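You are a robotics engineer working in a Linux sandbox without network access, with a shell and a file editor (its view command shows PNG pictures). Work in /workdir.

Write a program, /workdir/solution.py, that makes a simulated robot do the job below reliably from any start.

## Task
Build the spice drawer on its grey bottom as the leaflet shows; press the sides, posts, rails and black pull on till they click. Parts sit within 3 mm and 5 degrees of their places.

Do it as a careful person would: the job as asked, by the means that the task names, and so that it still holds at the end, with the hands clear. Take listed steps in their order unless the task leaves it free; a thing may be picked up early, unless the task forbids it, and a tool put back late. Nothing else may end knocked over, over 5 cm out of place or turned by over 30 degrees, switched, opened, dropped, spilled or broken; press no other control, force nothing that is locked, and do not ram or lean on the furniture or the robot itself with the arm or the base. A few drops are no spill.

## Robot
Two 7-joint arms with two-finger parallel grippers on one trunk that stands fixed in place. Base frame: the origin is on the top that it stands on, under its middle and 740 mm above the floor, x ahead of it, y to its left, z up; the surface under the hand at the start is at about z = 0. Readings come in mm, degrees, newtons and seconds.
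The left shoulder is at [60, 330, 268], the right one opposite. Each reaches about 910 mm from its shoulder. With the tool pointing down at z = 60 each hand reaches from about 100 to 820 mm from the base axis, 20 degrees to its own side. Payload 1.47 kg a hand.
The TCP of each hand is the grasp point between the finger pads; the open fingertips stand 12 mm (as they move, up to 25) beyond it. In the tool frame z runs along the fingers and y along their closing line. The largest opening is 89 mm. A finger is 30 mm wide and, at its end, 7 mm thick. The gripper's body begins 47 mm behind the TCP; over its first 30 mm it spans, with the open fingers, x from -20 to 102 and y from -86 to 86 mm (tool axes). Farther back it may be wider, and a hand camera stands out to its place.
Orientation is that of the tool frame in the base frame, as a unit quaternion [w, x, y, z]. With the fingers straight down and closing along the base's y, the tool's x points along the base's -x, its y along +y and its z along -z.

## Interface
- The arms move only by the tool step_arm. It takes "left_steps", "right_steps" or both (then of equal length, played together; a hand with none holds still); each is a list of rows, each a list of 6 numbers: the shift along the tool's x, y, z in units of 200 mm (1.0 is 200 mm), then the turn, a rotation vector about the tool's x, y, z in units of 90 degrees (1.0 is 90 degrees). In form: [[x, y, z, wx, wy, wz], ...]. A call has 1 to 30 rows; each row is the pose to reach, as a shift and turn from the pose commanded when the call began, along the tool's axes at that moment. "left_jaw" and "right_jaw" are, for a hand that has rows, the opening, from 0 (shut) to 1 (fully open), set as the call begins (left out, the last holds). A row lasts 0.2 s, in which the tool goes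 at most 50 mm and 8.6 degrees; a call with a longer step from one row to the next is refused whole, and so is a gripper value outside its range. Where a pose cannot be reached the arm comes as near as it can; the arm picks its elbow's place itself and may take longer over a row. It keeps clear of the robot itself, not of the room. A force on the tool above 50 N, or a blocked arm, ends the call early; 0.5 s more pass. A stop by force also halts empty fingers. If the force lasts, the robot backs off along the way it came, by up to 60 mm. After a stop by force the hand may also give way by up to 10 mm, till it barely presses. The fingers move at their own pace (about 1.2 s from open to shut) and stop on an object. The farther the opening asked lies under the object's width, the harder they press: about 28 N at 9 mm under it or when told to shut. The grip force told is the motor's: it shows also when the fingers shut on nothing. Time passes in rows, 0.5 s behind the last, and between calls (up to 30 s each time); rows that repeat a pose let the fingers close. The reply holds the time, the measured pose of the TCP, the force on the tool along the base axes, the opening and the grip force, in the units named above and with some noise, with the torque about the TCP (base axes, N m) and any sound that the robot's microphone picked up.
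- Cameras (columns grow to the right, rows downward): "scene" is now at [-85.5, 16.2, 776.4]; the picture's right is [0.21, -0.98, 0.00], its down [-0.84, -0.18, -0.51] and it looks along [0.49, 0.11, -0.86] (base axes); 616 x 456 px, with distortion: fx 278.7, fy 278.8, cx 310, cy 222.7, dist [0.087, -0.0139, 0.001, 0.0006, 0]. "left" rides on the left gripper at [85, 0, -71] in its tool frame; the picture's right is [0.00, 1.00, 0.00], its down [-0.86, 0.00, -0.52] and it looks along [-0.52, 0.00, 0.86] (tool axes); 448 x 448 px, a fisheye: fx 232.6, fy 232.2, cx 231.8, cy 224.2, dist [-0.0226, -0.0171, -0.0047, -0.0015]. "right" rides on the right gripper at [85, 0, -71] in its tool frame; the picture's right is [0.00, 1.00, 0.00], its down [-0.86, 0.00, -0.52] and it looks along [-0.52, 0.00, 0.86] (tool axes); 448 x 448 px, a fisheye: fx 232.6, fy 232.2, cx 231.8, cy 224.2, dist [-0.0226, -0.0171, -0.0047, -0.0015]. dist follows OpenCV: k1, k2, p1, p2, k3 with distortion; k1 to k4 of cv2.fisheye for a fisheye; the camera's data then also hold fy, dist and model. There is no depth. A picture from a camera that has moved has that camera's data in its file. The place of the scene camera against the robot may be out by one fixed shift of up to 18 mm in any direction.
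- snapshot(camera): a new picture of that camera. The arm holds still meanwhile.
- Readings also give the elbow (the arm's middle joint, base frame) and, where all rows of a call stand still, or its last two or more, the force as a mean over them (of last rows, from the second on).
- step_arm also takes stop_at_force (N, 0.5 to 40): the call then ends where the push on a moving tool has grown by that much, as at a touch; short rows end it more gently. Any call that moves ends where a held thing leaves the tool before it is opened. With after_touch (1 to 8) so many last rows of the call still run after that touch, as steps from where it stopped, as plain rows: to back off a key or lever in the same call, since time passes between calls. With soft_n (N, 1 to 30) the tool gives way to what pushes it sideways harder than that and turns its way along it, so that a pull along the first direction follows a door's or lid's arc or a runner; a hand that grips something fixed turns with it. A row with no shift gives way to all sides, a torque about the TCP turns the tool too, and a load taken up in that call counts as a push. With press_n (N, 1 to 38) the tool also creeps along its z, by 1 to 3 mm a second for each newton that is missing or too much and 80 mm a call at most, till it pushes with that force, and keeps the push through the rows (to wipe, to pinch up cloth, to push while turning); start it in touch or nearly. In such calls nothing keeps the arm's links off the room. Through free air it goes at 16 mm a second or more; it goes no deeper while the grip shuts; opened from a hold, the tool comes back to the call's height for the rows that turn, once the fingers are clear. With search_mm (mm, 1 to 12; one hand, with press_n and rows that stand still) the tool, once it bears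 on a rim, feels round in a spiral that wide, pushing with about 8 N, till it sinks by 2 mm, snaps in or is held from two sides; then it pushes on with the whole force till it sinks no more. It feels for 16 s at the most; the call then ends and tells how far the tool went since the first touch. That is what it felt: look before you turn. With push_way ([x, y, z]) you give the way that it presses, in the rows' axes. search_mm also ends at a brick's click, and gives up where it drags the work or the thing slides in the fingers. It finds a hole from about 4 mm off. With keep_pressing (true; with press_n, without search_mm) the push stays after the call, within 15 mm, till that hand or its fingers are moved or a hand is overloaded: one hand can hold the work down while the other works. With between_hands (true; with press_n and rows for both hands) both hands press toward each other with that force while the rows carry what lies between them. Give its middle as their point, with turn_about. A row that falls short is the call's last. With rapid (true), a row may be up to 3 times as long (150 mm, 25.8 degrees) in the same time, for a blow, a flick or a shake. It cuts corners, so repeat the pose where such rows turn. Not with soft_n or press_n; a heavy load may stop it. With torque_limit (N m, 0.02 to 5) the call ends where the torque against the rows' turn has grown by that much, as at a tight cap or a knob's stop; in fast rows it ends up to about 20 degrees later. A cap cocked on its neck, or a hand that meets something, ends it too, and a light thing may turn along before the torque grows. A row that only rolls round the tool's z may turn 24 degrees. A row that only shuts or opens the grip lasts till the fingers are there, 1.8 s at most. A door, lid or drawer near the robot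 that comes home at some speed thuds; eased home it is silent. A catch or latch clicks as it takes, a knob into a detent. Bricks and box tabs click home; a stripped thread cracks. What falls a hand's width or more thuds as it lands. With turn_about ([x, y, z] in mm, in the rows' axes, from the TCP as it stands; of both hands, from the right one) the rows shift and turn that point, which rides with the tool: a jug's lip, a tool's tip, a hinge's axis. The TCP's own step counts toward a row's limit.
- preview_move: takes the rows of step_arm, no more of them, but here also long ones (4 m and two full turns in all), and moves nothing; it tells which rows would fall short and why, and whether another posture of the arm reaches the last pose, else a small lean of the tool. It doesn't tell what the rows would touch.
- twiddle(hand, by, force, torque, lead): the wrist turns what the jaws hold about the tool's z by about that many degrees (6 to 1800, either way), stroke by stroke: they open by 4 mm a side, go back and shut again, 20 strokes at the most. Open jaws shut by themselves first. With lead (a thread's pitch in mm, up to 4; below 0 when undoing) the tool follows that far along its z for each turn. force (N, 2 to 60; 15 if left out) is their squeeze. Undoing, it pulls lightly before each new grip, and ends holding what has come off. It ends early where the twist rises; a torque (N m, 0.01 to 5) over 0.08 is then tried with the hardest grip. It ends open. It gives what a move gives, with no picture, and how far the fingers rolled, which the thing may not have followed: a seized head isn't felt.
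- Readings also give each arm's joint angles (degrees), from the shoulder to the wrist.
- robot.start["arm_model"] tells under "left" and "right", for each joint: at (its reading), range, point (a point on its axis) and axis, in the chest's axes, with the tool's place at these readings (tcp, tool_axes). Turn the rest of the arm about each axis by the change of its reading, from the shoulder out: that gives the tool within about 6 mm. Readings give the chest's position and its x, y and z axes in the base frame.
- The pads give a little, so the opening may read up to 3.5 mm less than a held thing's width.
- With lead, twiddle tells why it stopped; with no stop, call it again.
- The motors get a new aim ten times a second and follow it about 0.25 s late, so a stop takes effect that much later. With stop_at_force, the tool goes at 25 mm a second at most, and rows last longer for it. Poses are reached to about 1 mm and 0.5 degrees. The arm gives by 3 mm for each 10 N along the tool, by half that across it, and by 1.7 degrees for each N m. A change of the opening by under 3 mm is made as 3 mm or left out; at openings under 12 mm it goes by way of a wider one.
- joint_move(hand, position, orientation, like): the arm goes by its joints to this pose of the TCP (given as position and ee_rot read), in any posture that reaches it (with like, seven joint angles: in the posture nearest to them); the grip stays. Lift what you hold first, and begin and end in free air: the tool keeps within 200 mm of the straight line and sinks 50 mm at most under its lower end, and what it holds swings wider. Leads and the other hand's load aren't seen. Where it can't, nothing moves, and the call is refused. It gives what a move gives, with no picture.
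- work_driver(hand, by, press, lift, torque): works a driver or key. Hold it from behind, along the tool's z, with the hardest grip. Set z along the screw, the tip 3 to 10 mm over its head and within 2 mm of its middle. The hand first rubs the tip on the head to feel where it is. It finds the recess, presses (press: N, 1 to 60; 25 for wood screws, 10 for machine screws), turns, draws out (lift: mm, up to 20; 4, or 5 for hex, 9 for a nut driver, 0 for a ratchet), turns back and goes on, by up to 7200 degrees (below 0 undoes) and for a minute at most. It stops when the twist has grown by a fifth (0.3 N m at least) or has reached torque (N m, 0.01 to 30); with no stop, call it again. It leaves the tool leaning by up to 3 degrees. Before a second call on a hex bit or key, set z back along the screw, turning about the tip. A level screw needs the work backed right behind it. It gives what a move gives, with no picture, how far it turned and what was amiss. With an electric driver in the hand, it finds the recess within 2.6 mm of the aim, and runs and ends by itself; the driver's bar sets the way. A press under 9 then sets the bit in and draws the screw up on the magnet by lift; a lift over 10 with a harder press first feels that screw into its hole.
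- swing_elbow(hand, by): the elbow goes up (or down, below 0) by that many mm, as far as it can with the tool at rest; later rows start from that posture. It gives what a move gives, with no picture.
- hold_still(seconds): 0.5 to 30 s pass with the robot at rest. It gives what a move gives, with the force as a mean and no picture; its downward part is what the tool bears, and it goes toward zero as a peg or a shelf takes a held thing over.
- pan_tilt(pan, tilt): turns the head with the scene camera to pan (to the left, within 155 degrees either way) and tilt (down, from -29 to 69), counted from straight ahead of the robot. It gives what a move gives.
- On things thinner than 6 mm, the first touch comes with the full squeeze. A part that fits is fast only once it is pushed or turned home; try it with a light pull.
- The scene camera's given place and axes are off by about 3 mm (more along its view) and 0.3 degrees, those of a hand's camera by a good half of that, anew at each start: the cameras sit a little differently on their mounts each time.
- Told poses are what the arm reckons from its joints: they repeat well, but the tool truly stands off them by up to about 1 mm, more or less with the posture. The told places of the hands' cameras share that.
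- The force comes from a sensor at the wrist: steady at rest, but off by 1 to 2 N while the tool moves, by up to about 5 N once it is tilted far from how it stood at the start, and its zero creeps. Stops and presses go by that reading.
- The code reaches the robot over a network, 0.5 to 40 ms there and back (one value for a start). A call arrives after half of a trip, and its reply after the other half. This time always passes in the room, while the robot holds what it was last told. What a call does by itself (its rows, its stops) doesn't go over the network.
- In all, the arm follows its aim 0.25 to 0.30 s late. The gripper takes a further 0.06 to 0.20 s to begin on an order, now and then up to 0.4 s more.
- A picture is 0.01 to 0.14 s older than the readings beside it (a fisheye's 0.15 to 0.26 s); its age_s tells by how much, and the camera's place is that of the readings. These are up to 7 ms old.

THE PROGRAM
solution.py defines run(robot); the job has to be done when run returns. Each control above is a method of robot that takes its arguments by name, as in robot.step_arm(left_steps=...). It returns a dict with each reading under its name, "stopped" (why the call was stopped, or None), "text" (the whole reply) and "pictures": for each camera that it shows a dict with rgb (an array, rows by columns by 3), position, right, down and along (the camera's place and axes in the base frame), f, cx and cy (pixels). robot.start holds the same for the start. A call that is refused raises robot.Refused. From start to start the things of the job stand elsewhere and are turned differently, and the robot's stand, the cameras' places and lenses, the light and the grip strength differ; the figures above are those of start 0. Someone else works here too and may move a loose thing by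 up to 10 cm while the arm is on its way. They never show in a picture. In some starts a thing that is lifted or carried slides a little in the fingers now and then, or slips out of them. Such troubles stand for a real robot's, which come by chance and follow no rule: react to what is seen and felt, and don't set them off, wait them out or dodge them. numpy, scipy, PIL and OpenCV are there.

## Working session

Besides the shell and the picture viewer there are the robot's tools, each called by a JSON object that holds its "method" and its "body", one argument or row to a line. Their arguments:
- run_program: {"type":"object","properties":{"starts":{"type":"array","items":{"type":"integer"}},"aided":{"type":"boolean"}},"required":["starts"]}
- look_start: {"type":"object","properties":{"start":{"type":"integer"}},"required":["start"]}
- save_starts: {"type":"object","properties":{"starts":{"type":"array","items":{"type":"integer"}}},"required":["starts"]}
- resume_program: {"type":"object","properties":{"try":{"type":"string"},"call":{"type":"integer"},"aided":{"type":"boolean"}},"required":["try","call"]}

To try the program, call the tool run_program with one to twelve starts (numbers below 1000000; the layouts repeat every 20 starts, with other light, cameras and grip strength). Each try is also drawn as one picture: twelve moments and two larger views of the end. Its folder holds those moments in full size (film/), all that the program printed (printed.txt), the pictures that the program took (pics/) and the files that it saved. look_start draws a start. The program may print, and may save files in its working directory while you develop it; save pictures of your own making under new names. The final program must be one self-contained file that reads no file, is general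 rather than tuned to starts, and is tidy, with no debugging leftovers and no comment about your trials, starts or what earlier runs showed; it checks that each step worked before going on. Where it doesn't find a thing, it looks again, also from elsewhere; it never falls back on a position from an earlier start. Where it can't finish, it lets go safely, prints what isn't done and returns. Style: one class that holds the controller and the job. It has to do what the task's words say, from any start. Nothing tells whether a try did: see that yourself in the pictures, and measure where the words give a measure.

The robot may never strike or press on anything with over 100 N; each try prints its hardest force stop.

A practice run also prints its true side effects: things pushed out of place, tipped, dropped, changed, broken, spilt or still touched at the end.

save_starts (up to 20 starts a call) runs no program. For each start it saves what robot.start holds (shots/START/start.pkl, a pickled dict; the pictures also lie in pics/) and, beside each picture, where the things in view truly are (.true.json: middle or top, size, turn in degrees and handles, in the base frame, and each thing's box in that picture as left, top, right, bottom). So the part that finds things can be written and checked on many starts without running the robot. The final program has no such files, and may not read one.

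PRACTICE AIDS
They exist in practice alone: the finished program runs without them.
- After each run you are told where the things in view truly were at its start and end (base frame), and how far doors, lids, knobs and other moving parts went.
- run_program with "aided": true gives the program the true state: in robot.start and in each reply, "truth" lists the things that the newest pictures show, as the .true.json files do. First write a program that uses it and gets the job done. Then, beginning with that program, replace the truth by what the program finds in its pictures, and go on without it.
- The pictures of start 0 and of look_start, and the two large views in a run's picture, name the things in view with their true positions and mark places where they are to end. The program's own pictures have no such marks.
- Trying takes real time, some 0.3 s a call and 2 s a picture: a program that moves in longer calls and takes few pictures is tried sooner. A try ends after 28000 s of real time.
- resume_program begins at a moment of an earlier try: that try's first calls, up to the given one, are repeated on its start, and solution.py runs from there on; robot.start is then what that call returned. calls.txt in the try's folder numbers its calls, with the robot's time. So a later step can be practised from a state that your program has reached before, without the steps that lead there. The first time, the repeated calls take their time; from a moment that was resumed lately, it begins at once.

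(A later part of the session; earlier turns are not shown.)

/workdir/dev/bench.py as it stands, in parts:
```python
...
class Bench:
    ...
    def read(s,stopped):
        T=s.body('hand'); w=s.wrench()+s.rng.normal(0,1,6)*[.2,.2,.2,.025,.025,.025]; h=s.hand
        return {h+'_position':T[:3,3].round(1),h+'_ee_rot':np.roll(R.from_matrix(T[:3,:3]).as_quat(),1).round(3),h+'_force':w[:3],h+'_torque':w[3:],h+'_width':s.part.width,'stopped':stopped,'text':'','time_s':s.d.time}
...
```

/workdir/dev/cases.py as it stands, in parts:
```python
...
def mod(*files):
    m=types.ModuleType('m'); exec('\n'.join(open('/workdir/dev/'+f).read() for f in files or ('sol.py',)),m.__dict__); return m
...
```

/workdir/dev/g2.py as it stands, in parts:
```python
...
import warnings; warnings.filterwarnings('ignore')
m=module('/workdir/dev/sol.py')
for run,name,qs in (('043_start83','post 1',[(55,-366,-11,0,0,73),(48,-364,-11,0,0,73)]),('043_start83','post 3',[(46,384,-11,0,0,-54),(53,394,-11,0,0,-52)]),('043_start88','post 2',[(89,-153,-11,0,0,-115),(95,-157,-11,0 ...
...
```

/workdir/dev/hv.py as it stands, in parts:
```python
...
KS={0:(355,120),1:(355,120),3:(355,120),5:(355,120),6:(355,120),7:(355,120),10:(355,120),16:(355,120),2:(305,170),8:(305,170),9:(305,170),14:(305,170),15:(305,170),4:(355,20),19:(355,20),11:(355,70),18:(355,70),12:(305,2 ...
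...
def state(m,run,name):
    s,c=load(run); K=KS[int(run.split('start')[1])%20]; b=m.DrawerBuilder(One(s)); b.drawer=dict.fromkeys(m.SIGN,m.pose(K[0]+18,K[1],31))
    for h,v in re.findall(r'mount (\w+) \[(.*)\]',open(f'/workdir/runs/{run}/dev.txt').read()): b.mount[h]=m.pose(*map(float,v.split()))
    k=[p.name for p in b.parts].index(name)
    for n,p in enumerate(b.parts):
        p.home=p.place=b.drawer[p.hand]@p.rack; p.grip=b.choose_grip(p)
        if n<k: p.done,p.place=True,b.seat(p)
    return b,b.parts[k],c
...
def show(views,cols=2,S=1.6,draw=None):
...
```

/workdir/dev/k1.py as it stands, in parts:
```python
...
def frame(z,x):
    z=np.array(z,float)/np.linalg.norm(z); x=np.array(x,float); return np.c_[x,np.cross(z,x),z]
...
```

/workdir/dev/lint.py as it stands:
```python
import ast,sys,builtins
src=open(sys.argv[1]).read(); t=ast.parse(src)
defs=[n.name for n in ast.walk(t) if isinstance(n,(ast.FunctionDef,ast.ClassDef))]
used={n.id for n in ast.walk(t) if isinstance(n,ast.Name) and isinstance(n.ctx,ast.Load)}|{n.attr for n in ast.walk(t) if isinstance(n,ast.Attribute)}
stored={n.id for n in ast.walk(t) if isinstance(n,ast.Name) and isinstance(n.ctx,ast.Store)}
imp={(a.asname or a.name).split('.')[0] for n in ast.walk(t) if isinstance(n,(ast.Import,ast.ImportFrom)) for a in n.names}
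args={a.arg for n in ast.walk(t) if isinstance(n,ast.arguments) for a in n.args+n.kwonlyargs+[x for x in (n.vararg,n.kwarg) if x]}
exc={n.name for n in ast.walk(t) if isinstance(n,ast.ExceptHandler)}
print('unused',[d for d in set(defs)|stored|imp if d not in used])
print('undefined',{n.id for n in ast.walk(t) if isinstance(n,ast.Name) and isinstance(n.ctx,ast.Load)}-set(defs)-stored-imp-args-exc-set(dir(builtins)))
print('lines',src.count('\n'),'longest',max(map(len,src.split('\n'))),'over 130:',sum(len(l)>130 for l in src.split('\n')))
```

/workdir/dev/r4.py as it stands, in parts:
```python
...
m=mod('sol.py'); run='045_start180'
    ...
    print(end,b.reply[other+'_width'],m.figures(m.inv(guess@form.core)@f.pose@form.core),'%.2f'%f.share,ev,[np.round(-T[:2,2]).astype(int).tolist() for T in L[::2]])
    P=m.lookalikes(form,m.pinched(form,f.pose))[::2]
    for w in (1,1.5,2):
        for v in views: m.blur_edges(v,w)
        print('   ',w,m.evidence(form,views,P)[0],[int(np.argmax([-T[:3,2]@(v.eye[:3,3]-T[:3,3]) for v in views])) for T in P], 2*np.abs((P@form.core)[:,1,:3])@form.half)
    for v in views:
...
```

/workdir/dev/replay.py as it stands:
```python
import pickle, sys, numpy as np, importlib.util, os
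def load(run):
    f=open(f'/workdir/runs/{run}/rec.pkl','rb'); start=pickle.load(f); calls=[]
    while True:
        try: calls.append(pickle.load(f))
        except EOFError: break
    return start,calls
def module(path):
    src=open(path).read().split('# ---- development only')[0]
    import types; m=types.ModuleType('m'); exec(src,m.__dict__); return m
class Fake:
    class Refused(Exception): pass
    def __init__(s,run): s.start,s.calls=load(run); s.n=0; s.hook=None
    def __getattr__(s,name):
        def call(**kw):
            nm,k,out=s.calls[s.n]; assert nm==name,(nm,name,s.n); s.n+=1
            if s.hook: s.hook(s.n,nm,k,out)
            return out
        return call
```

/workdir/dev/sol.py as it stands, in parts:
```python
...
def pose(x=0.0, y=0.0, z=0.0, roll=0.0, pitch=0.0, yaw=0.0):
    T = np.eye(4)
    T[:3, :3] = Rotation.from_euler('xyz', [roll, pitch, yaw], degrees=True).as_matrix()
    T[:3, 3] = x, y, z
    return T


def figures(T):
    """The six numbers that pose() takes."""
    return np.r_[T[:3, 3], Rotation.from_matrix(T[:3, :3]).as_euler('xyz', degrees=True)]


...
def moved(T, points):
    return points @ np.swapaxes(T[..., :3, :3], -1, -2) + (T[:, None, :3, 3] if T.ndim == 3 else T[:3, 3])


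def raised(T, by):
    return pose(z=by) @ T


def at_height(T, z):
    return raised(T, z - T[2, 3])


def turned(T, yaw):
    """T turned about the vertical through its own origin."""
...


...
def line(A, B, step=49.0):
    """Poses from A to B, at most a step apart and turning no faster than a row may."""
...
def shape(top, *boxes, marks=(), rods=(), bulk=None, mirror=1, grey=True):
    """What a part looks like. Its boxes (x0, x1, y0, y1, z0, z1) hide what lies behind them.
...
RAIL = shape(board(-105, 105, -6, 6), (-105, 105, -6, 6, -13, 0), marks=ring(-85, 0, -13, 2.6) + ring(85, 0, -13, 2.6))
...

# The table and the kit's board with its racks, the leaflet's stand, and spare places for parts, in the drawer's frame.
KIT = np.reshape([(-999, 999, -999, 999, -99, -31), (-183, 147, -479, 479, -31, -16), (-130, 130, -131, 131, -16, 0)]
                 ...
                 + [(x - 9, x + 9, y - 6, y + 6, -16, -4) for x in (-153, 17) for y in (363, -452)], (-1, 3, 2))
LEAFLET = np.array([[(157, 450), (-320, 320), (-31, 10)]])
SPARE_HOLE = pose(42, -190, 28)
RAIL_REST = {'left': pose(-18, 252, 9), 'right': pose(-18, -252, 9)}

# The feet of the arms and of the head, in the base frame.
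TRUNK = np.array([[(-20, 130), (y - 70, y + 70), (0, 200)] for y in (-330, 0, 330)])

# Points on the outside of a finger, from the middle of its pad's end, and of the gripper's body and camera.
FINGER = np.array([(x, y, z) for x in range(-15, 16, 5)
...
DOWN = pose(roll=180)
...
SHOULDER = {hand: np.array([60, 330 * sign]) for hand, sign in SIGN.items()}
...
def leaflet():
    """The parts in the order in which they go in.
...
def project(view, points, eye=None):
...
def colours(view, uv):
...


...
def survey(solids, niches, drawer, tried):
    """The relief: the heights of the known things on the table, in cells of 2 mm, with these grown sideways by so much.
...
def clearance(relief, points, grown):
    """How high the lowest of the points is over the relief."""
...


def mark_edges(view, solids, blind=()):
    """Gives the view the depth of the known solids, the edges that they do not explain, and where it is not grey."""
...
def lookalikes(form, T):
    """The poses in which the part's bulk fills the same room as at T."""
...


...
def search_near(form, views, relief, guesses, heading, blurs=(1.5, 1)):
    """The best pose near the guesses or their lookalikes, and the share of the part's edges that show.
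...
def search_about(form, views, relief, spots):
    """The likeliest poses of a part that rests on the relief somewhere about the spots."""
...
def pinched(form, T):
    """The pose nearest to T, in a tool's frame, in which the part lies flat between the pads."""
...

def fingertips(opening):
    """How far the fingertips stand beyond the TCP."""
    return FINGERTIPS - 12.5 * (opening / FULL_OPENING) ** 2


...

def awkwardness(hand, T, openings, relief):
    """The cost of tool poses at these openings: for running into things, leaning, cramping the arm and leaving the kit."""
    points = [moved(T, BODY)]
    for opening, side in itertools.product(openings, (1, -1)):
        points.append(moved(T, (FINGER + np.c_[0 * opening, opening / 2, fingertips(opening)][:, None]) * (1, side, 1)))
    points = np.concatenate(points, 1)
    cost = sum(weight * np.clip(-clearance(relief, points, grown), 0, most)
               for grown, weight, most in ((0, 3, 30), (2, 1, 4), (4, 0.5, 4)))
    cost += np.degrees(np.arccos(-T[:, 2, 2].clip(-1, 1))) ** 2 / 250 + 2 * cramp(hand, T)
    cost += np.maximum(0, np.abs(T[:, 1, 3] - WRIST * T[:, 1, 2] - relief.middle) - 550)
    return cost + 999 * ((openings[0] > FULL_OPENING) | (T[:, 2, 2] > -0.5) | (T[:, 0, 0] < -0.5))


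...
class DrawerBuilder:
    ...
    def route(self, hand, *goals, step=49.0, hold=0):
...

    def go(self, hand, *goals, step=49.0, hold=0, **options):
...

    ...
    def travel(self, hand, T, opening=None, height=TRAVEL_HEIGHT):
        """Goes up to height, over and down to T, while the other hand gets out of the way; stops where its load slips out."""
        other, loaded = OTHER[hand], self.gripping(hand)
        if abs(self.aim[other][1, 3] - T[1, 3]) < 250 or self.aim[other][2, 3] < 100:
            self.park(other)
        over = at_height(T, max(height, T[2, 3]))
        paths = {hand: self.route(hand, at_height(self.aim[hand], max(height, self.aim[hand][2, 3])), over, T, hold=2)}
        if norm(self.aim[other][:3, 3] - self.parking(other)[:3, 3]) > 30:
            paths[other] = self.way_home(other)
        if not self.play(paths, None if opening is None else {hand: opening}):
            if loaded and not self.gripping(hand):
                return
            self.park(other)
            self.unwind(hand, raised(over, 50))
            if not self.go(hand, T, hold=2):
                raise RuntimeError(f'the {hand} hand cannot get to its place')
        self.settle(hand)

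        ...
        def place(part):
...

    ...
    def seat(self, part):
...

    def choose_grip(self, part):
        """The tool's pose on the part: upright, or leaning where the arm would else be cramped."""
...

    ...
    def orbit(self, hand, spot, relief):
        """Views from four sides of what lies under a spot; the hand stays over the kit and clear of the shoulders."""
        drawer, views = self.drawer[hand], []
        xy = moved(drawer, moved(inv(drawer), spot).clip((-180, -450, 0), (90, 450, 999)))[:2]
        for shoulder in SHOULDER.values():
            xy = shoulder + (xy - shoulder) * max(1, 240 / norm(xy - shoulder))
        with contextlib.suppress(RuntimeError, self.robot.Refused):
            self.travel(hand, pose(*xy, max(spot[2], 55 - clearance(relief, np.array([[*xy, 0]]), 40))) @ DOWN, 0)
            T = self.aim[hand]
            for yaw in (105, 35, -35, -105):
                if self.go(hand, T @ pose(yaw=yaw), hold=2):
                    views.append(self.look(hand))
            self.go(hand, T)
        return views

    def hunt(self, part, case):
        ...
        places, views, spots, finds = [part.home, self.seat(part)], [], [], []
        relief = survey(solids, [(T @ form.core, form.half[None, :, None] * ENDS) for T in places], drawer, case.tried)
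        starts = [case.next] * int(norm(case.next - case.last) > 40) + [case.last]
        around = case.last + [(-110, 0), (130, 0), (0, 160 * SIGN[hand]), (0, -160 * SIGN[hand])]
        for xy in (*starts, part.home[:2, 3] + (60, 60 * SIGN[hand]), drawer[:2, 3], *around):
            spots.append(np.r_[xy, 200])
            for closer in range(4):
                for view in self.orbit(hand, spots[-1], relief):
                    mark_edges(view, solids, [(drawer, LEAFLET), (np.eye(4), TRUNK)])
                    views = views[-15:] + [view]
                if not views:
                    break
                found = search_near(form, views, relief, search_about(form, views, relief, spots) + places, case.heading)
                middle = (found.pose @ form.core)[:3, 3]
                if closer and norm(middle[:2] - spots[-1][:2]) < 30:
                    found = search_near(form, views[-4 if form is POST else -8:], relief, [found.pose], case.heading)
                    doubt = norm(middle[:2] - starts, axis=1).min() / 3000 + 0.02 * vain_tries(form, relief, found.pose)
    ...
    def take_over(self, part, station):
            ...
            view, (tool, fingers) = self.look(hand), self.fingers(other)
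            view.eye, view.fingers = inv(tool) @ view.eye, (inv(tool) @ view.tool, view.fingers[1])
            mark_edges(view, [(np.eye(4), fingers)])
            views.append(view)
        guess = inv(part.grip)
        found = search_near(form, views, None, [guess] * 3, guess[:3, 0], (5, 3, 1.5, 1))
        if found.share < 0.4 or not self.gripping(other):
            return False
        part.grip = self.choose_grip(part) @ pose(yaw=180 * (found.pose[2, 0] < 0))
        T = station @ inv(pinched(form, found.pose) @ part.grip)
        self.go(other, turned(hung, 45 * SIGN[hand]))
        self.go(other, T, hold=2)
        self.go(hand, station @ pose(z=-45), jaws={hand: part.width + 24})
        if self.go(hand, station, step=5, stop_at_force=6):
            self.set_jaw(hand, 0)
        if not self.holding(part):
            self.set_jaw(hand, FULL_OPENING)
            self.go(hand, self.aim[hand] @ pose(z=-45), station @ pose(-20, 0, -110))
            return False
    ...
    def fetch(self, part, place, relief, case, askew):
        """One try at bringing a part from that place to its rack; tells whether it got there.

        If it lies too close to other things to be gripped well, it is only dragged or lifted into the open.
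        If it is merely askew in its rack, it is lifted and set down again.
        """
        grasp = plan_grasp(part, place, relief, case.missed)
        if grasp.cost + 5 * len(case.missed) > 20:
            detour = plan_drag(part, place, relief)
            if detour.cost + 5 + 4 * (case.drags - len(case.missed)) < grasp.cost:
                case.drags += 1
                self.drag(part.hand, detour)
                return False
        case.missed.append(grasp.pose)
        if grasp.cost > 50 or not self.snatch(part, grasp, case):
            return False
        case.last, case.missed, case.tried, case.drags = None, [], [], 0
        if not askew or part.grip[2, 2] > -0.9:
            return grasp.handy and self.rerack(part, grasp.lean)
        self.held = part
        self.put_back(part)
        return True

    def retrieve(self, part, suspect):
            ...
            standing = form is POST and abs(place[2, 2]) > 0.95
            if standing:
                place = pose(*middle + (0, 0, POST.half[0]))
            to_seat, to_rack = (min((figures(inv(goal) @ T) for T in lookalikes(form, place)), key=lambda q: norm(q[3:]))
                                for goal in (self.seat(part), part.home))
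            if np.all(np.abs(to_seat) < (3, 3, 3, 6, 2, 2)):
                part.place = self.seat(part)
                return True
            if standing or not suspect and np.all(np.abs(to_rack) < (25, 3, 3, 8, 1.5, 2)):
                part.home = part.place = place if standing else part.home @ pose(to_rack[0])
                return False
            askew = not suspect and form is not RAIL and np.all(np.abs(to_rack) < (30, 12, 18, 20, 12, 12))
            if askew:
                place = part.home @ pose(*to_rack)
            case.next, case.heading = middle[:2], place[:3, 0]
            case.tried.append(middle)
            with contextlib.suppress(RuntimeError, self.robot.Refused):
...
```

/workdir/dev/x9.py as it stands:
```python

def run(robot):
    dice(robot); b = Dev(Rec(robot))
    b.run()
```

View /workdir/v/a.png

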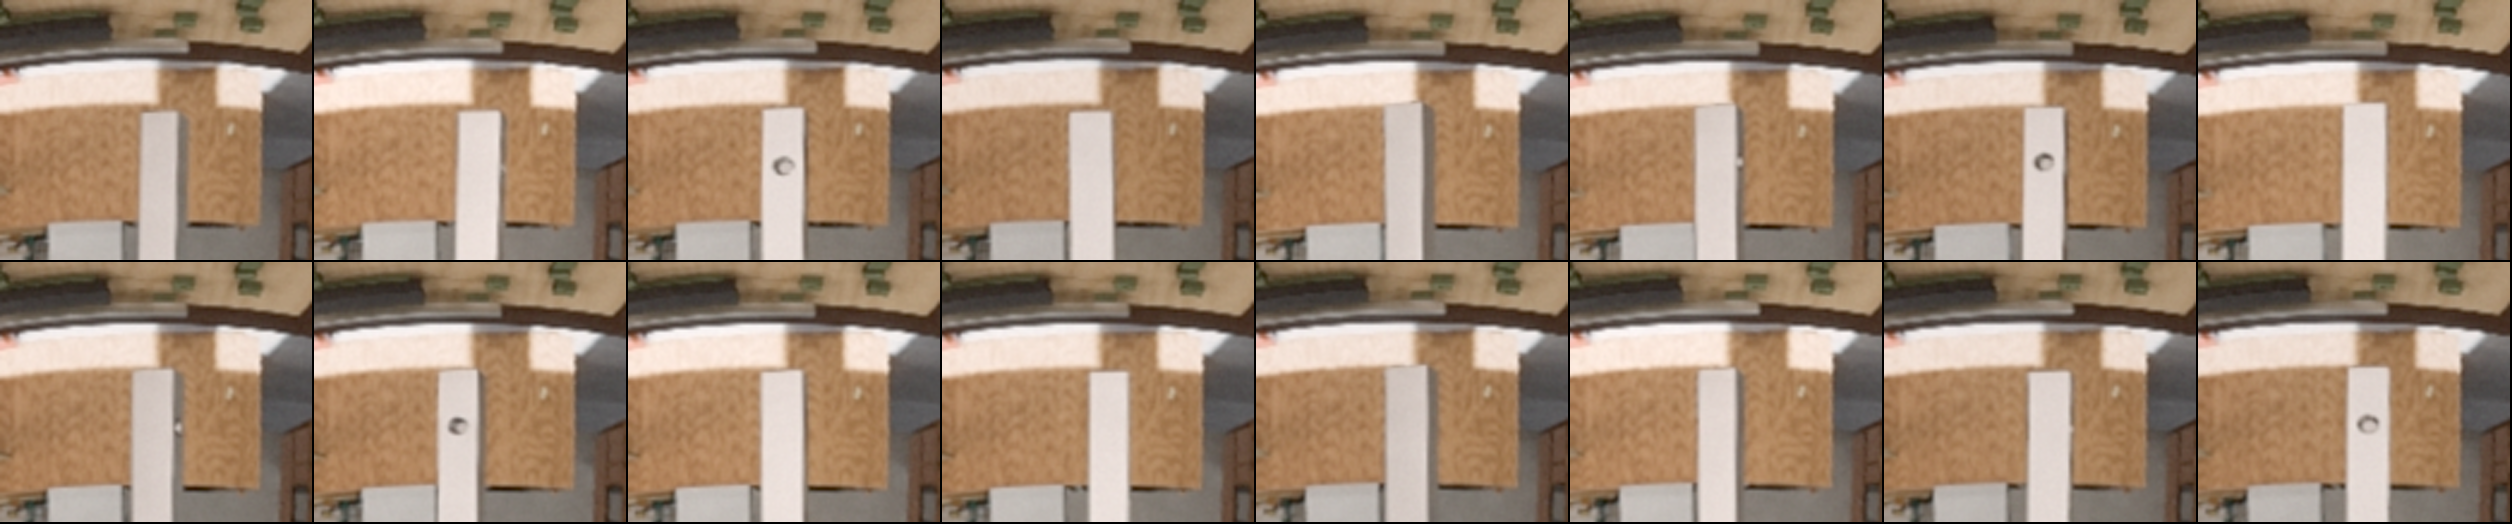

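```bash
cd /workdir && python - <<'E'
s=open('dev/sol.py').read()
def rep(a,b,n=1):
    global s
    assert s.count(a)==n,(a,s.count(a)); s=s.replace(a,b)
rep("# The table and the kit's board with its racks, the leaflet's stand, and spare places for parts, in the drawer's frame.",
    "# The table and the kit's board with its racks, and spare places for parts, in the drawer's frame.")
rep("LEAFLET = np.array([[(157, 450), (-320, 320), (-31, 10)]])\n","")
rep("""RAIL_REST = {'left': pose(-18, 252, 9), 'right': pose(-18, -252, 9)}
""","""RAIL_REST = {'left': pose(-18, 252, 9), 'right': pose(-18, -252, 9)}

# Where no part is looked for: on the leaflet's stand and in the room round the kit.
BEYOND = np.reshape([(157, 450, -320, 320, -31, 10), (-999, -320, -999, 999, -99, 999), (260, 999, -999, 999, -99, 999),
                     (-999, 999, -999, -570, -99, 999), (-999, 999, 570, 999, -99, 999)], (-1, 3, 2))
""")
rep("[(drawer, LEAFLET), (np.eye(4), TRUNK)]","[(drawer, BEYOND), (np.eye(4), TRUNK)]")
rep('''def awkwardness(hand''','''def off_shoulders(T):
    """T moved outward as far as a long part, or a hand that turns about, needs to keep clear of the shoulders."""
    xy = T[:2, 3]
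    for shoulder in SHOULDER.values():
        xy = shoulder + (xy - shoulder) * max(1, 250 / norm(xy - shoulder))
    return pose(*xy - T[:2, 3]) @ T


def awkwardness(hand''')
rep('''        over = at_height(T, max(height, T[2, 3]))
        paths = {hand: self.route(hand, at_height(self.aim[hand], max(height, self.aim[hand][2, 3])), over, T, hold=2)}
''','''        up, over = (at_height(end, max(height, end[2, 3])) for end in (self.aim[hand], T))
        way = line(up, over)
        bend = [off_shoulders(way[len(way) // 2])] if loaded and height and len(way) > 4 else []
        paths = {hand: self.route(hand, up, *bend, over, T, hold=2)}
''')
rep("            if not self.go(hand, T, hold=2):\n                raise","            if not self.go(hand, T, hold=2, stop_at_force=10):\n                raise")
rep('''        xy = moved(drawer, moved(inv(drawer), spot).clip((-180, -450, 0), (90, 450, 999)))[:2]
        for shoulder in SHOULDER.values():
            xy = shoulder + (xy - shoulder) * max(1, 240 / norm(xy - shoulder))
        with contextlib.suppress(RuntimeError, self.robot.Refused):
            self.travel(hand, pose(*xy, max(spot[2], 55 - clearance(relief, np.array([[*xy, 0]]), 40))) @ DOWN, 0)
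''','''        T = off_shoulders(pose(*moved(drawer, moved(inv(drawer), spot).clip((-180, -450, 0), (90, 450, 999)))) @ DOWN)
        with contextlib.suppress(RuntimeError, self.robot.Refused):
            self.travel(hand, raised(T, max(0, 55 - clearance(relief, T[None, :3, 3], 40))), 0)
''')
rep("            if detour.cost + 5 + 4 * (case.drags - len(case.missed)) < grasp.cost:",
    "            if detour.cost < min(50, grasp.cost - 5 - 4 * (case.drags - len(case.missed))):")
rep('''def fingertips(opening):''','''def by_its_holes(views, T):
    """The pose of a rail that hangs at T whose holes face the view that shows a dark spot near its free end."""
    def darkness(view):
        shade = colours(view, project(view, axis[None])).mean(-1)
        return 1 - shade.min() / np.median(shade)

    axis = moved(T @ RAIL.core, np.linspace((72, 0, 0), (97, 0, 0), 26) * np.sign(T[2, 0]))
    eye = max(views, key=darkness).eye[:3, 3]
    return min(lookalikes(RAIL, T)[::2], key=lambda flip: flip[:3, 2] @ (eye - flip[:3, 3]))


def fingertips(opening):''')
rep('''        part.grip = self.choose_grip(part) @ pose(yaw=180 * (found.pose[2, 0] < 0))
        T = station @ inv(pinched(form, found.pose) @ part.grip)
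''','''        place = by_its_holes(views, pinched(form, found.pose)) if form is RAIL else pinched(form, found.pose)
        part.grip = self.choose_grip(part) @ pose(yaw=180 * (place[2, 0] < 0))
        T = station @ inv(place @ part.grip)
''')
rep("(25, 3, 3, 8, 1.5, 2)","(25, 3, 3, 45 if form is RAIL else 8, 1.5, 2)")
open('dev/sol.py','w').write(s)
s=open('dev/r4.py').read()
a=s.index("    P=m.look"); b=s.index("    for v in views:\n        im=np")
s=s[:a]+"""    P=m.pinched(form,f.pose); T=m.by_its_holes(views,P); print('   view',int(np.argmax([-T[:3,2]@(v.eye[:3,3]-T[:3,3]) for v in views])))
    axis = m.moved(P @ form.core, np.linspace((72, 0, 0), (97, 0, 0), 26) * np.sign(P[2, 0]))
    print('   ',[round(float(1-x.min()/np.median(x)),2) for x in (m.colours(v,m.project(v,axis[None])).mean(-1) for v in views)], m.figures(m.inv(P@form.core)@T@form.core))
"""+s[b:]
open('dev/r4.py','w').write(s)
E
python dev/lint.py dev/sol.py; cd dev; python r4.py
```

```text
unused ['__init__', '_']
undefined set()
lines 1502 longest 130 over 130: 0
667 12.0 [  0.3   2.    2.8 -99.5   1.2   0.2] 0.54 [84.7 84.9 46.4 59.7 79.1 79.1 59.7 46.9] [[0, -1], [-1, 0], [0, 1], [1, 0]]
   view 2
    [0.04, 0.01, 0.58, 0.03] [ -0.   0.  -0. -90.   0.   0.]
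738 12.0 [ -0.8   0.8  -1.9 110.6   0.1 179.8] 0.52 [76.7 76.9 45.8 51.2 65.1 65.1 51.2 45.8] [[0, -1], [1, 0], [0, 1], [-1, 0]]
   view 2
    [0.02, 0.02, 0.5, 0.01] [-0.  0.  0. 90.  0.  0.]
1286 12.7 [  -2.7   -0.3   -3.  -116.9   -0.3    0.5] 0.55 [82.7 82.7 49.3 45.3 73.1 73.2 45.3 49.4] [[0, -1], [-1, 0], [0, 1], [1, 0]]
   view 1
    [0.01, 0.57, 0.02, 0.02] [ 0.  0.  0.  0.  0. -0.]
1357 13.2 [-1.8 -0.8 -2.4 69.5  0.4 -0.6] 0.49 [63.6 63.9 22.7 31.8 44.2 44.3 30.9 22.5] [[0, 1], [1, 0], [0, -1], [-1, 0]]
   view 3
    [0.02, 0.02, 0.01, 0.03] [-0.  0.  0.  0.  0. -0.]
```

```bash
cd /workdir && python - <<'E'
s=open('dev/sol.py').read()
def rep(a,b,n=1):
    global s
    assert s.count(a)==n,(a,s.count(a)); s=s.replace(a,b)
rep("""        shade = colours(view, project(view, axis[None])).mean(-1)
        return 1 - shade.min() / np.median(shade)
""","""        shade = colours(view, project(view, axis) + [[(-3, 0)], [(0, 0)], [(3, 0)]]).mean(-1)
        return 1 - (shade.min(1) / np.median(shade, axis=1)).min()
""")
rep("        place = by_its_holes(views, pinched(form, found.pose)) if form is RAIL else pinched(form, found.pose)\n",
    "        place = pinched(form, by_its_holes(views, found.pose) if form is RAIL else found.pose)\n")
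open('dev/sol.py','w').write(s)
s=open('dev/r4.py').read()
s=s.replace("P=m.pinched(form,f.pose); T","P=f.pose; T").replace("[round(float(1-x.min()/np.median(x)),2) for x in (m.colours(v,m.project(v,axis[None])).mean(-1) for v in views)]","[(1-x.min(1)/np.median(x,axis=1)).round(2).tolist() for x in (np.float64(m.colours(v,m.project(v,axis)+[[(-3, 0)], [(0, 0)], [(3, 0)]]).mean(-1)) for v in views)]")
open('dev/r4.py','w').write(s)
E
cd dev; python r4.py
```

```text
667 12.0 [  0.3   2.    2.8 -99.5   1.2   0.2] 0.54 [84.7 84.9 46.4 59.7 79.1 79.1 59.7 46.9] [[0, -1], [-1, 0], [0, 1], [1, 0]]
   view 2
    [[0.03, 0.03, 0.03], [0.01, 0.01, 0.01], [0.55, 0.43, 0.32], [0.04, 0.03, 0.03]] [ -0.   0.   0. -90.   0.   0.]
738 12.0 [ -0.8   0.8  -1.9 110.6   0.1 179.8] 0.52 [76.7 76.9 45.8 51.2 65.1 65.1 51.2 45.8] [[0, -1], [1, 0], [0, 1], [-1, 0]]
   view 2
    [[0.03, 0.03, 0.02], [0.02, 0.02, 0.01], [0.11, 0.56, 0.55], [0.02, 0.01, 0.02]] [-0.  0.  0. 90.  0.  0.]
1286 12.7 [  -2.7   -0.3   -3.  -116.9   -0.3    0.5] 0.55 [82.7 82.7 49.3 45.3 73.1 73.2 45.3 49.4] [[0, -1], [-1, 0], [0, 1], [1, 0]]
   view 1
    [[0.01, 0.02, 0.01], [0.07, 0.57, 0.56], [0.02, 0.03, 0.02], [0.01, 0.03, 0.01]] [-0. -0.  0. -0.  0.  0.]
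1357 13.2 [-1.8 -0.8 -2.4 69.5  0.4 -0.6] 0.49 [63.6 63.9 22.7 31.8 44.2 44.3 30.9 22.5] [[0, 1], [1, 0], [0, -1], [-1, 0]]
   view 3
    [[0.02, 0.02, 0.02], [0.03, 0.02, 0.02], [0.03, 0.01, 0.02], [0.08, 0.03, 0.51]] [-0.  0.  0.  0.  0. -0.]
```

```bash
cd /workdir && cat > dev/r5.py <<'E'
from hv import *
from cases import mod
import warnings; warnings.filterwarnings('ignore')
m=mod('sol.py'); run='045_start182'
b,p,c=state(m,run,'front'); form=p.shape; drawer=b.drawer['left']
solids=[(drawer,m.KIT),(np.eye(4),m.TRUNK)]+b.solids('left',p); places=[p.home,b.seat(p)]
relief=m.survey(solids,[(T@form.core,form.half[None,:,None]*m.ENDS) for T in places],drawer,[])
views=[];spots=[m.moved(drawer,np.array([-80,219,169.]))]
for end in (133,143,153,173,193,213):
    vs=orbit(b,c,end)
    for v in vs: m.mark_edges(v,solids,[(drawer,m.BEYOND),(np.eye(4),m.TRUNK)]); views=views[-15:]+[v]
    f=m.search_near(form,views,relief,m.search_about(form,views,relief,spots)+places,np.array([1,0,0]))
    print(end,m.figures(m.inv(drawer)@f.pose@form.core),'%.2f'%f.share)
    if end==143:
        g=m.search_near(form,views[-8:],relief,[f.pose],np.array([1,0,0])); print('  ',m.figures(m.inv(drawer)@g.pose@form.core),'%.2f'%g.share)
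        keep=views[-4:]; T=g.pose
        for v in keep: v.raw=v.image
def draw(im,v,S):
    for u in m.project(v,m.moved(T,form.points[form.weights>0])): cv2.circle(im,tuple(int(x*S) for x in u),1,(0,255,0),-1)
show(keep,2,1.4,draw)
E
cd dev; time python r5.py
```

```text
133 [ -74.8  212.9   78.5   12.6    5.  -137.7] 0.40
143 [-44.4 244.2  87.7   4.6 -15.4  42.1] 0.36
   [-44.6 244.2  87.5   4.7 -15.6  41.9] 0.36
153 [-81.5 210.2  73.7   5.  -15.2  42.5] 0.38
173 [-84.  207.5  74.8   4.5  -9.8  43.4] 0.36
193 [-46.7 241.6  86.7   4.4 -15.7  41.7] 0.37
213 [-83.6 208.6  71.2   4.1 -10.   43.4] 0.32
real	5m24.084s
user	6m40.:00s
sys	0m4.452s
```

View /workdir/v/a.png

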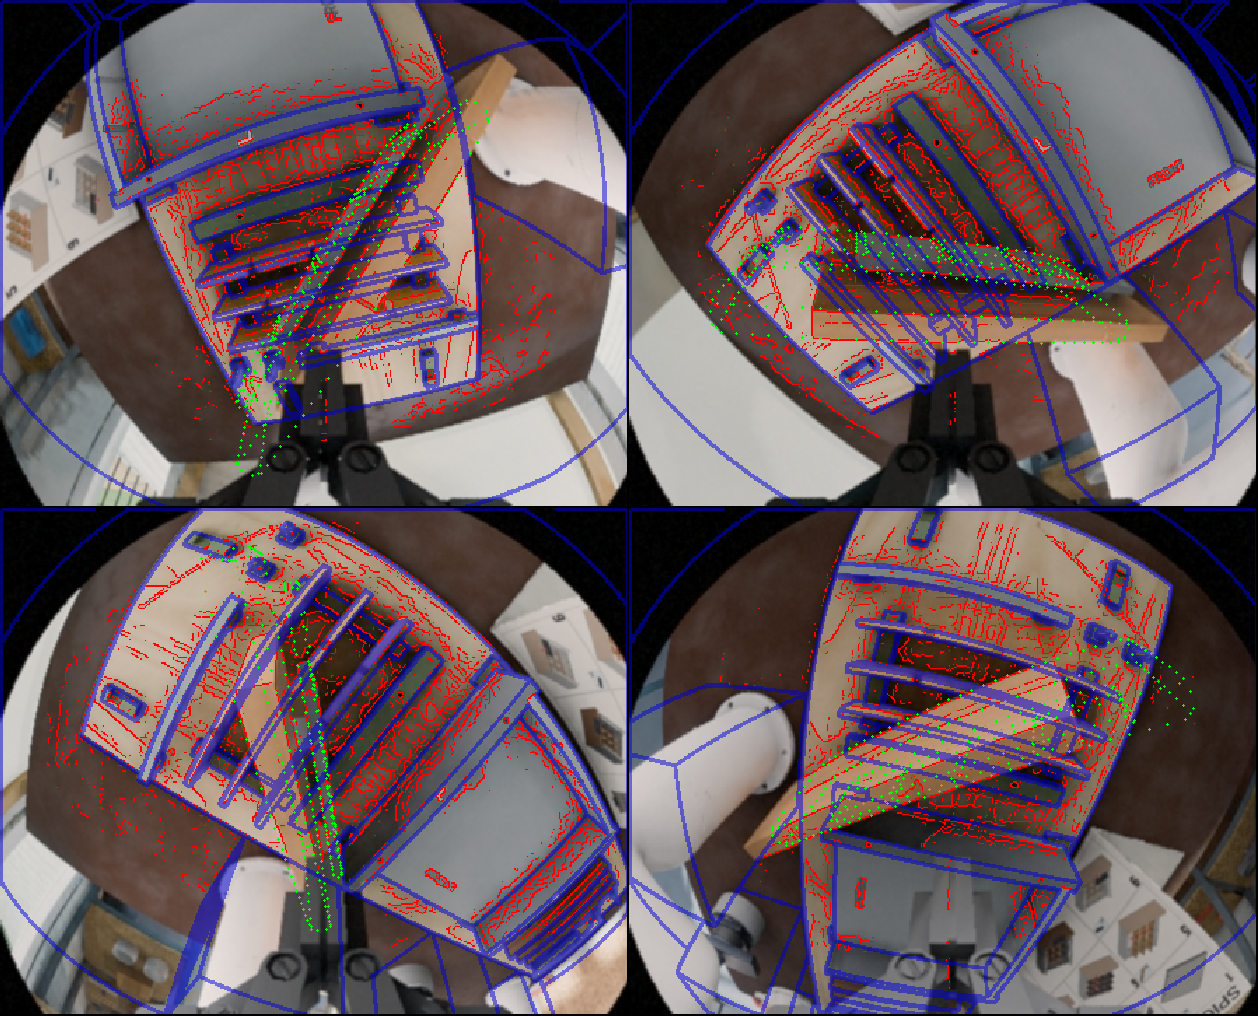

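```bash
cd /workdir && cat > dev/r6.py <<'E'
from hv import *
from cases import mod
m=mod('sol.py')
for K in sorted(set(KS.values())):
    out=[]
    for p in m.leaflet():
        if p.shape is m.POST or p.name[-1] in '23': continue
        D=m.pose(K[0]+18,K[1],31); A=m.at_height(D@p.rack,220); aside=20 if min(p.seat[:2,3])<-100 else -20
        B=m.at_height(m.turned(D@p.seat@m.pose(y=aside),6),220); way=m.line(A,B)
        def gap(path):
            P=np.concatenate([m.moved(T,np.linspace(-1,1,41)[:,None]*[p.shape.half[0],0,0]) for T in path])[:,:2]
            return min(m.norm(P-s,axis=1).min() for s in m.SHOULDER.values()), P[:,0].max()-D[0,3]
        M=m.off_shoulders(way[len(way)//2]) if len(way)>4 else A
        out.append('%s %.0f>%.0f'%(p.name[:7],gap(m.line(A,B,5))[0],gap(m.line(A,M,5)+m.line(M,B,5))[0]))
    print(K,' | '.join(out))
E
cd dev; python r6.py; cd ..; cat dev/sol.py dev/rec.py dev/x9.py > solution.py
```

```text
(305, 20) left si 171>166 | right s 201>197 | back 126>126 | front 80>92 | oak div 155>155 | walnut  181>181 | left ra 100>100 | right r 108>108 | pull 111>112
(305, 70) left si 138>135 | right s 243>239 | back 138>138 | front 76>104 | oak div 134>134 | walnut  219>219 | left ra 112>112 | right r 99>99 | pull 114>114
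(305, 170) left si 119>119 | right s 308>308 | back 200>200 | front 75>89 | oak div 134>134 | walnut  257>257 | left ra 137>144 | right r 105>105 | pull 154>154
(305, 220) left si 128>128 | right s 264>264 | back 241>241 | front 77>91 | oak div 137>137 | walnut  232>232 | left ra 149>149 | right r 137>137 | pull 139>139
(355, 20) left si 208>204 | right s 233>230 | back 176>176 | front 130>131 | oak div 199>199 | walnut  220>220 | left ra 149>149 | right r 157>157 | pull 161>161
(355, 70) left si 182>179 | right s 271>267 | back 184>184 | front 126>137 | oak div 183>183 | walnut  252>252 | left ra 161>161 | right r 148>148 | pull 164>164
(355, 120) left si 168>166 | right s 312>308 | back 205>205 | front 125>145 | oak div 181>181 | walnut  289>289 | left ra 173>173 | right r 141>141 | pull 173>173
```

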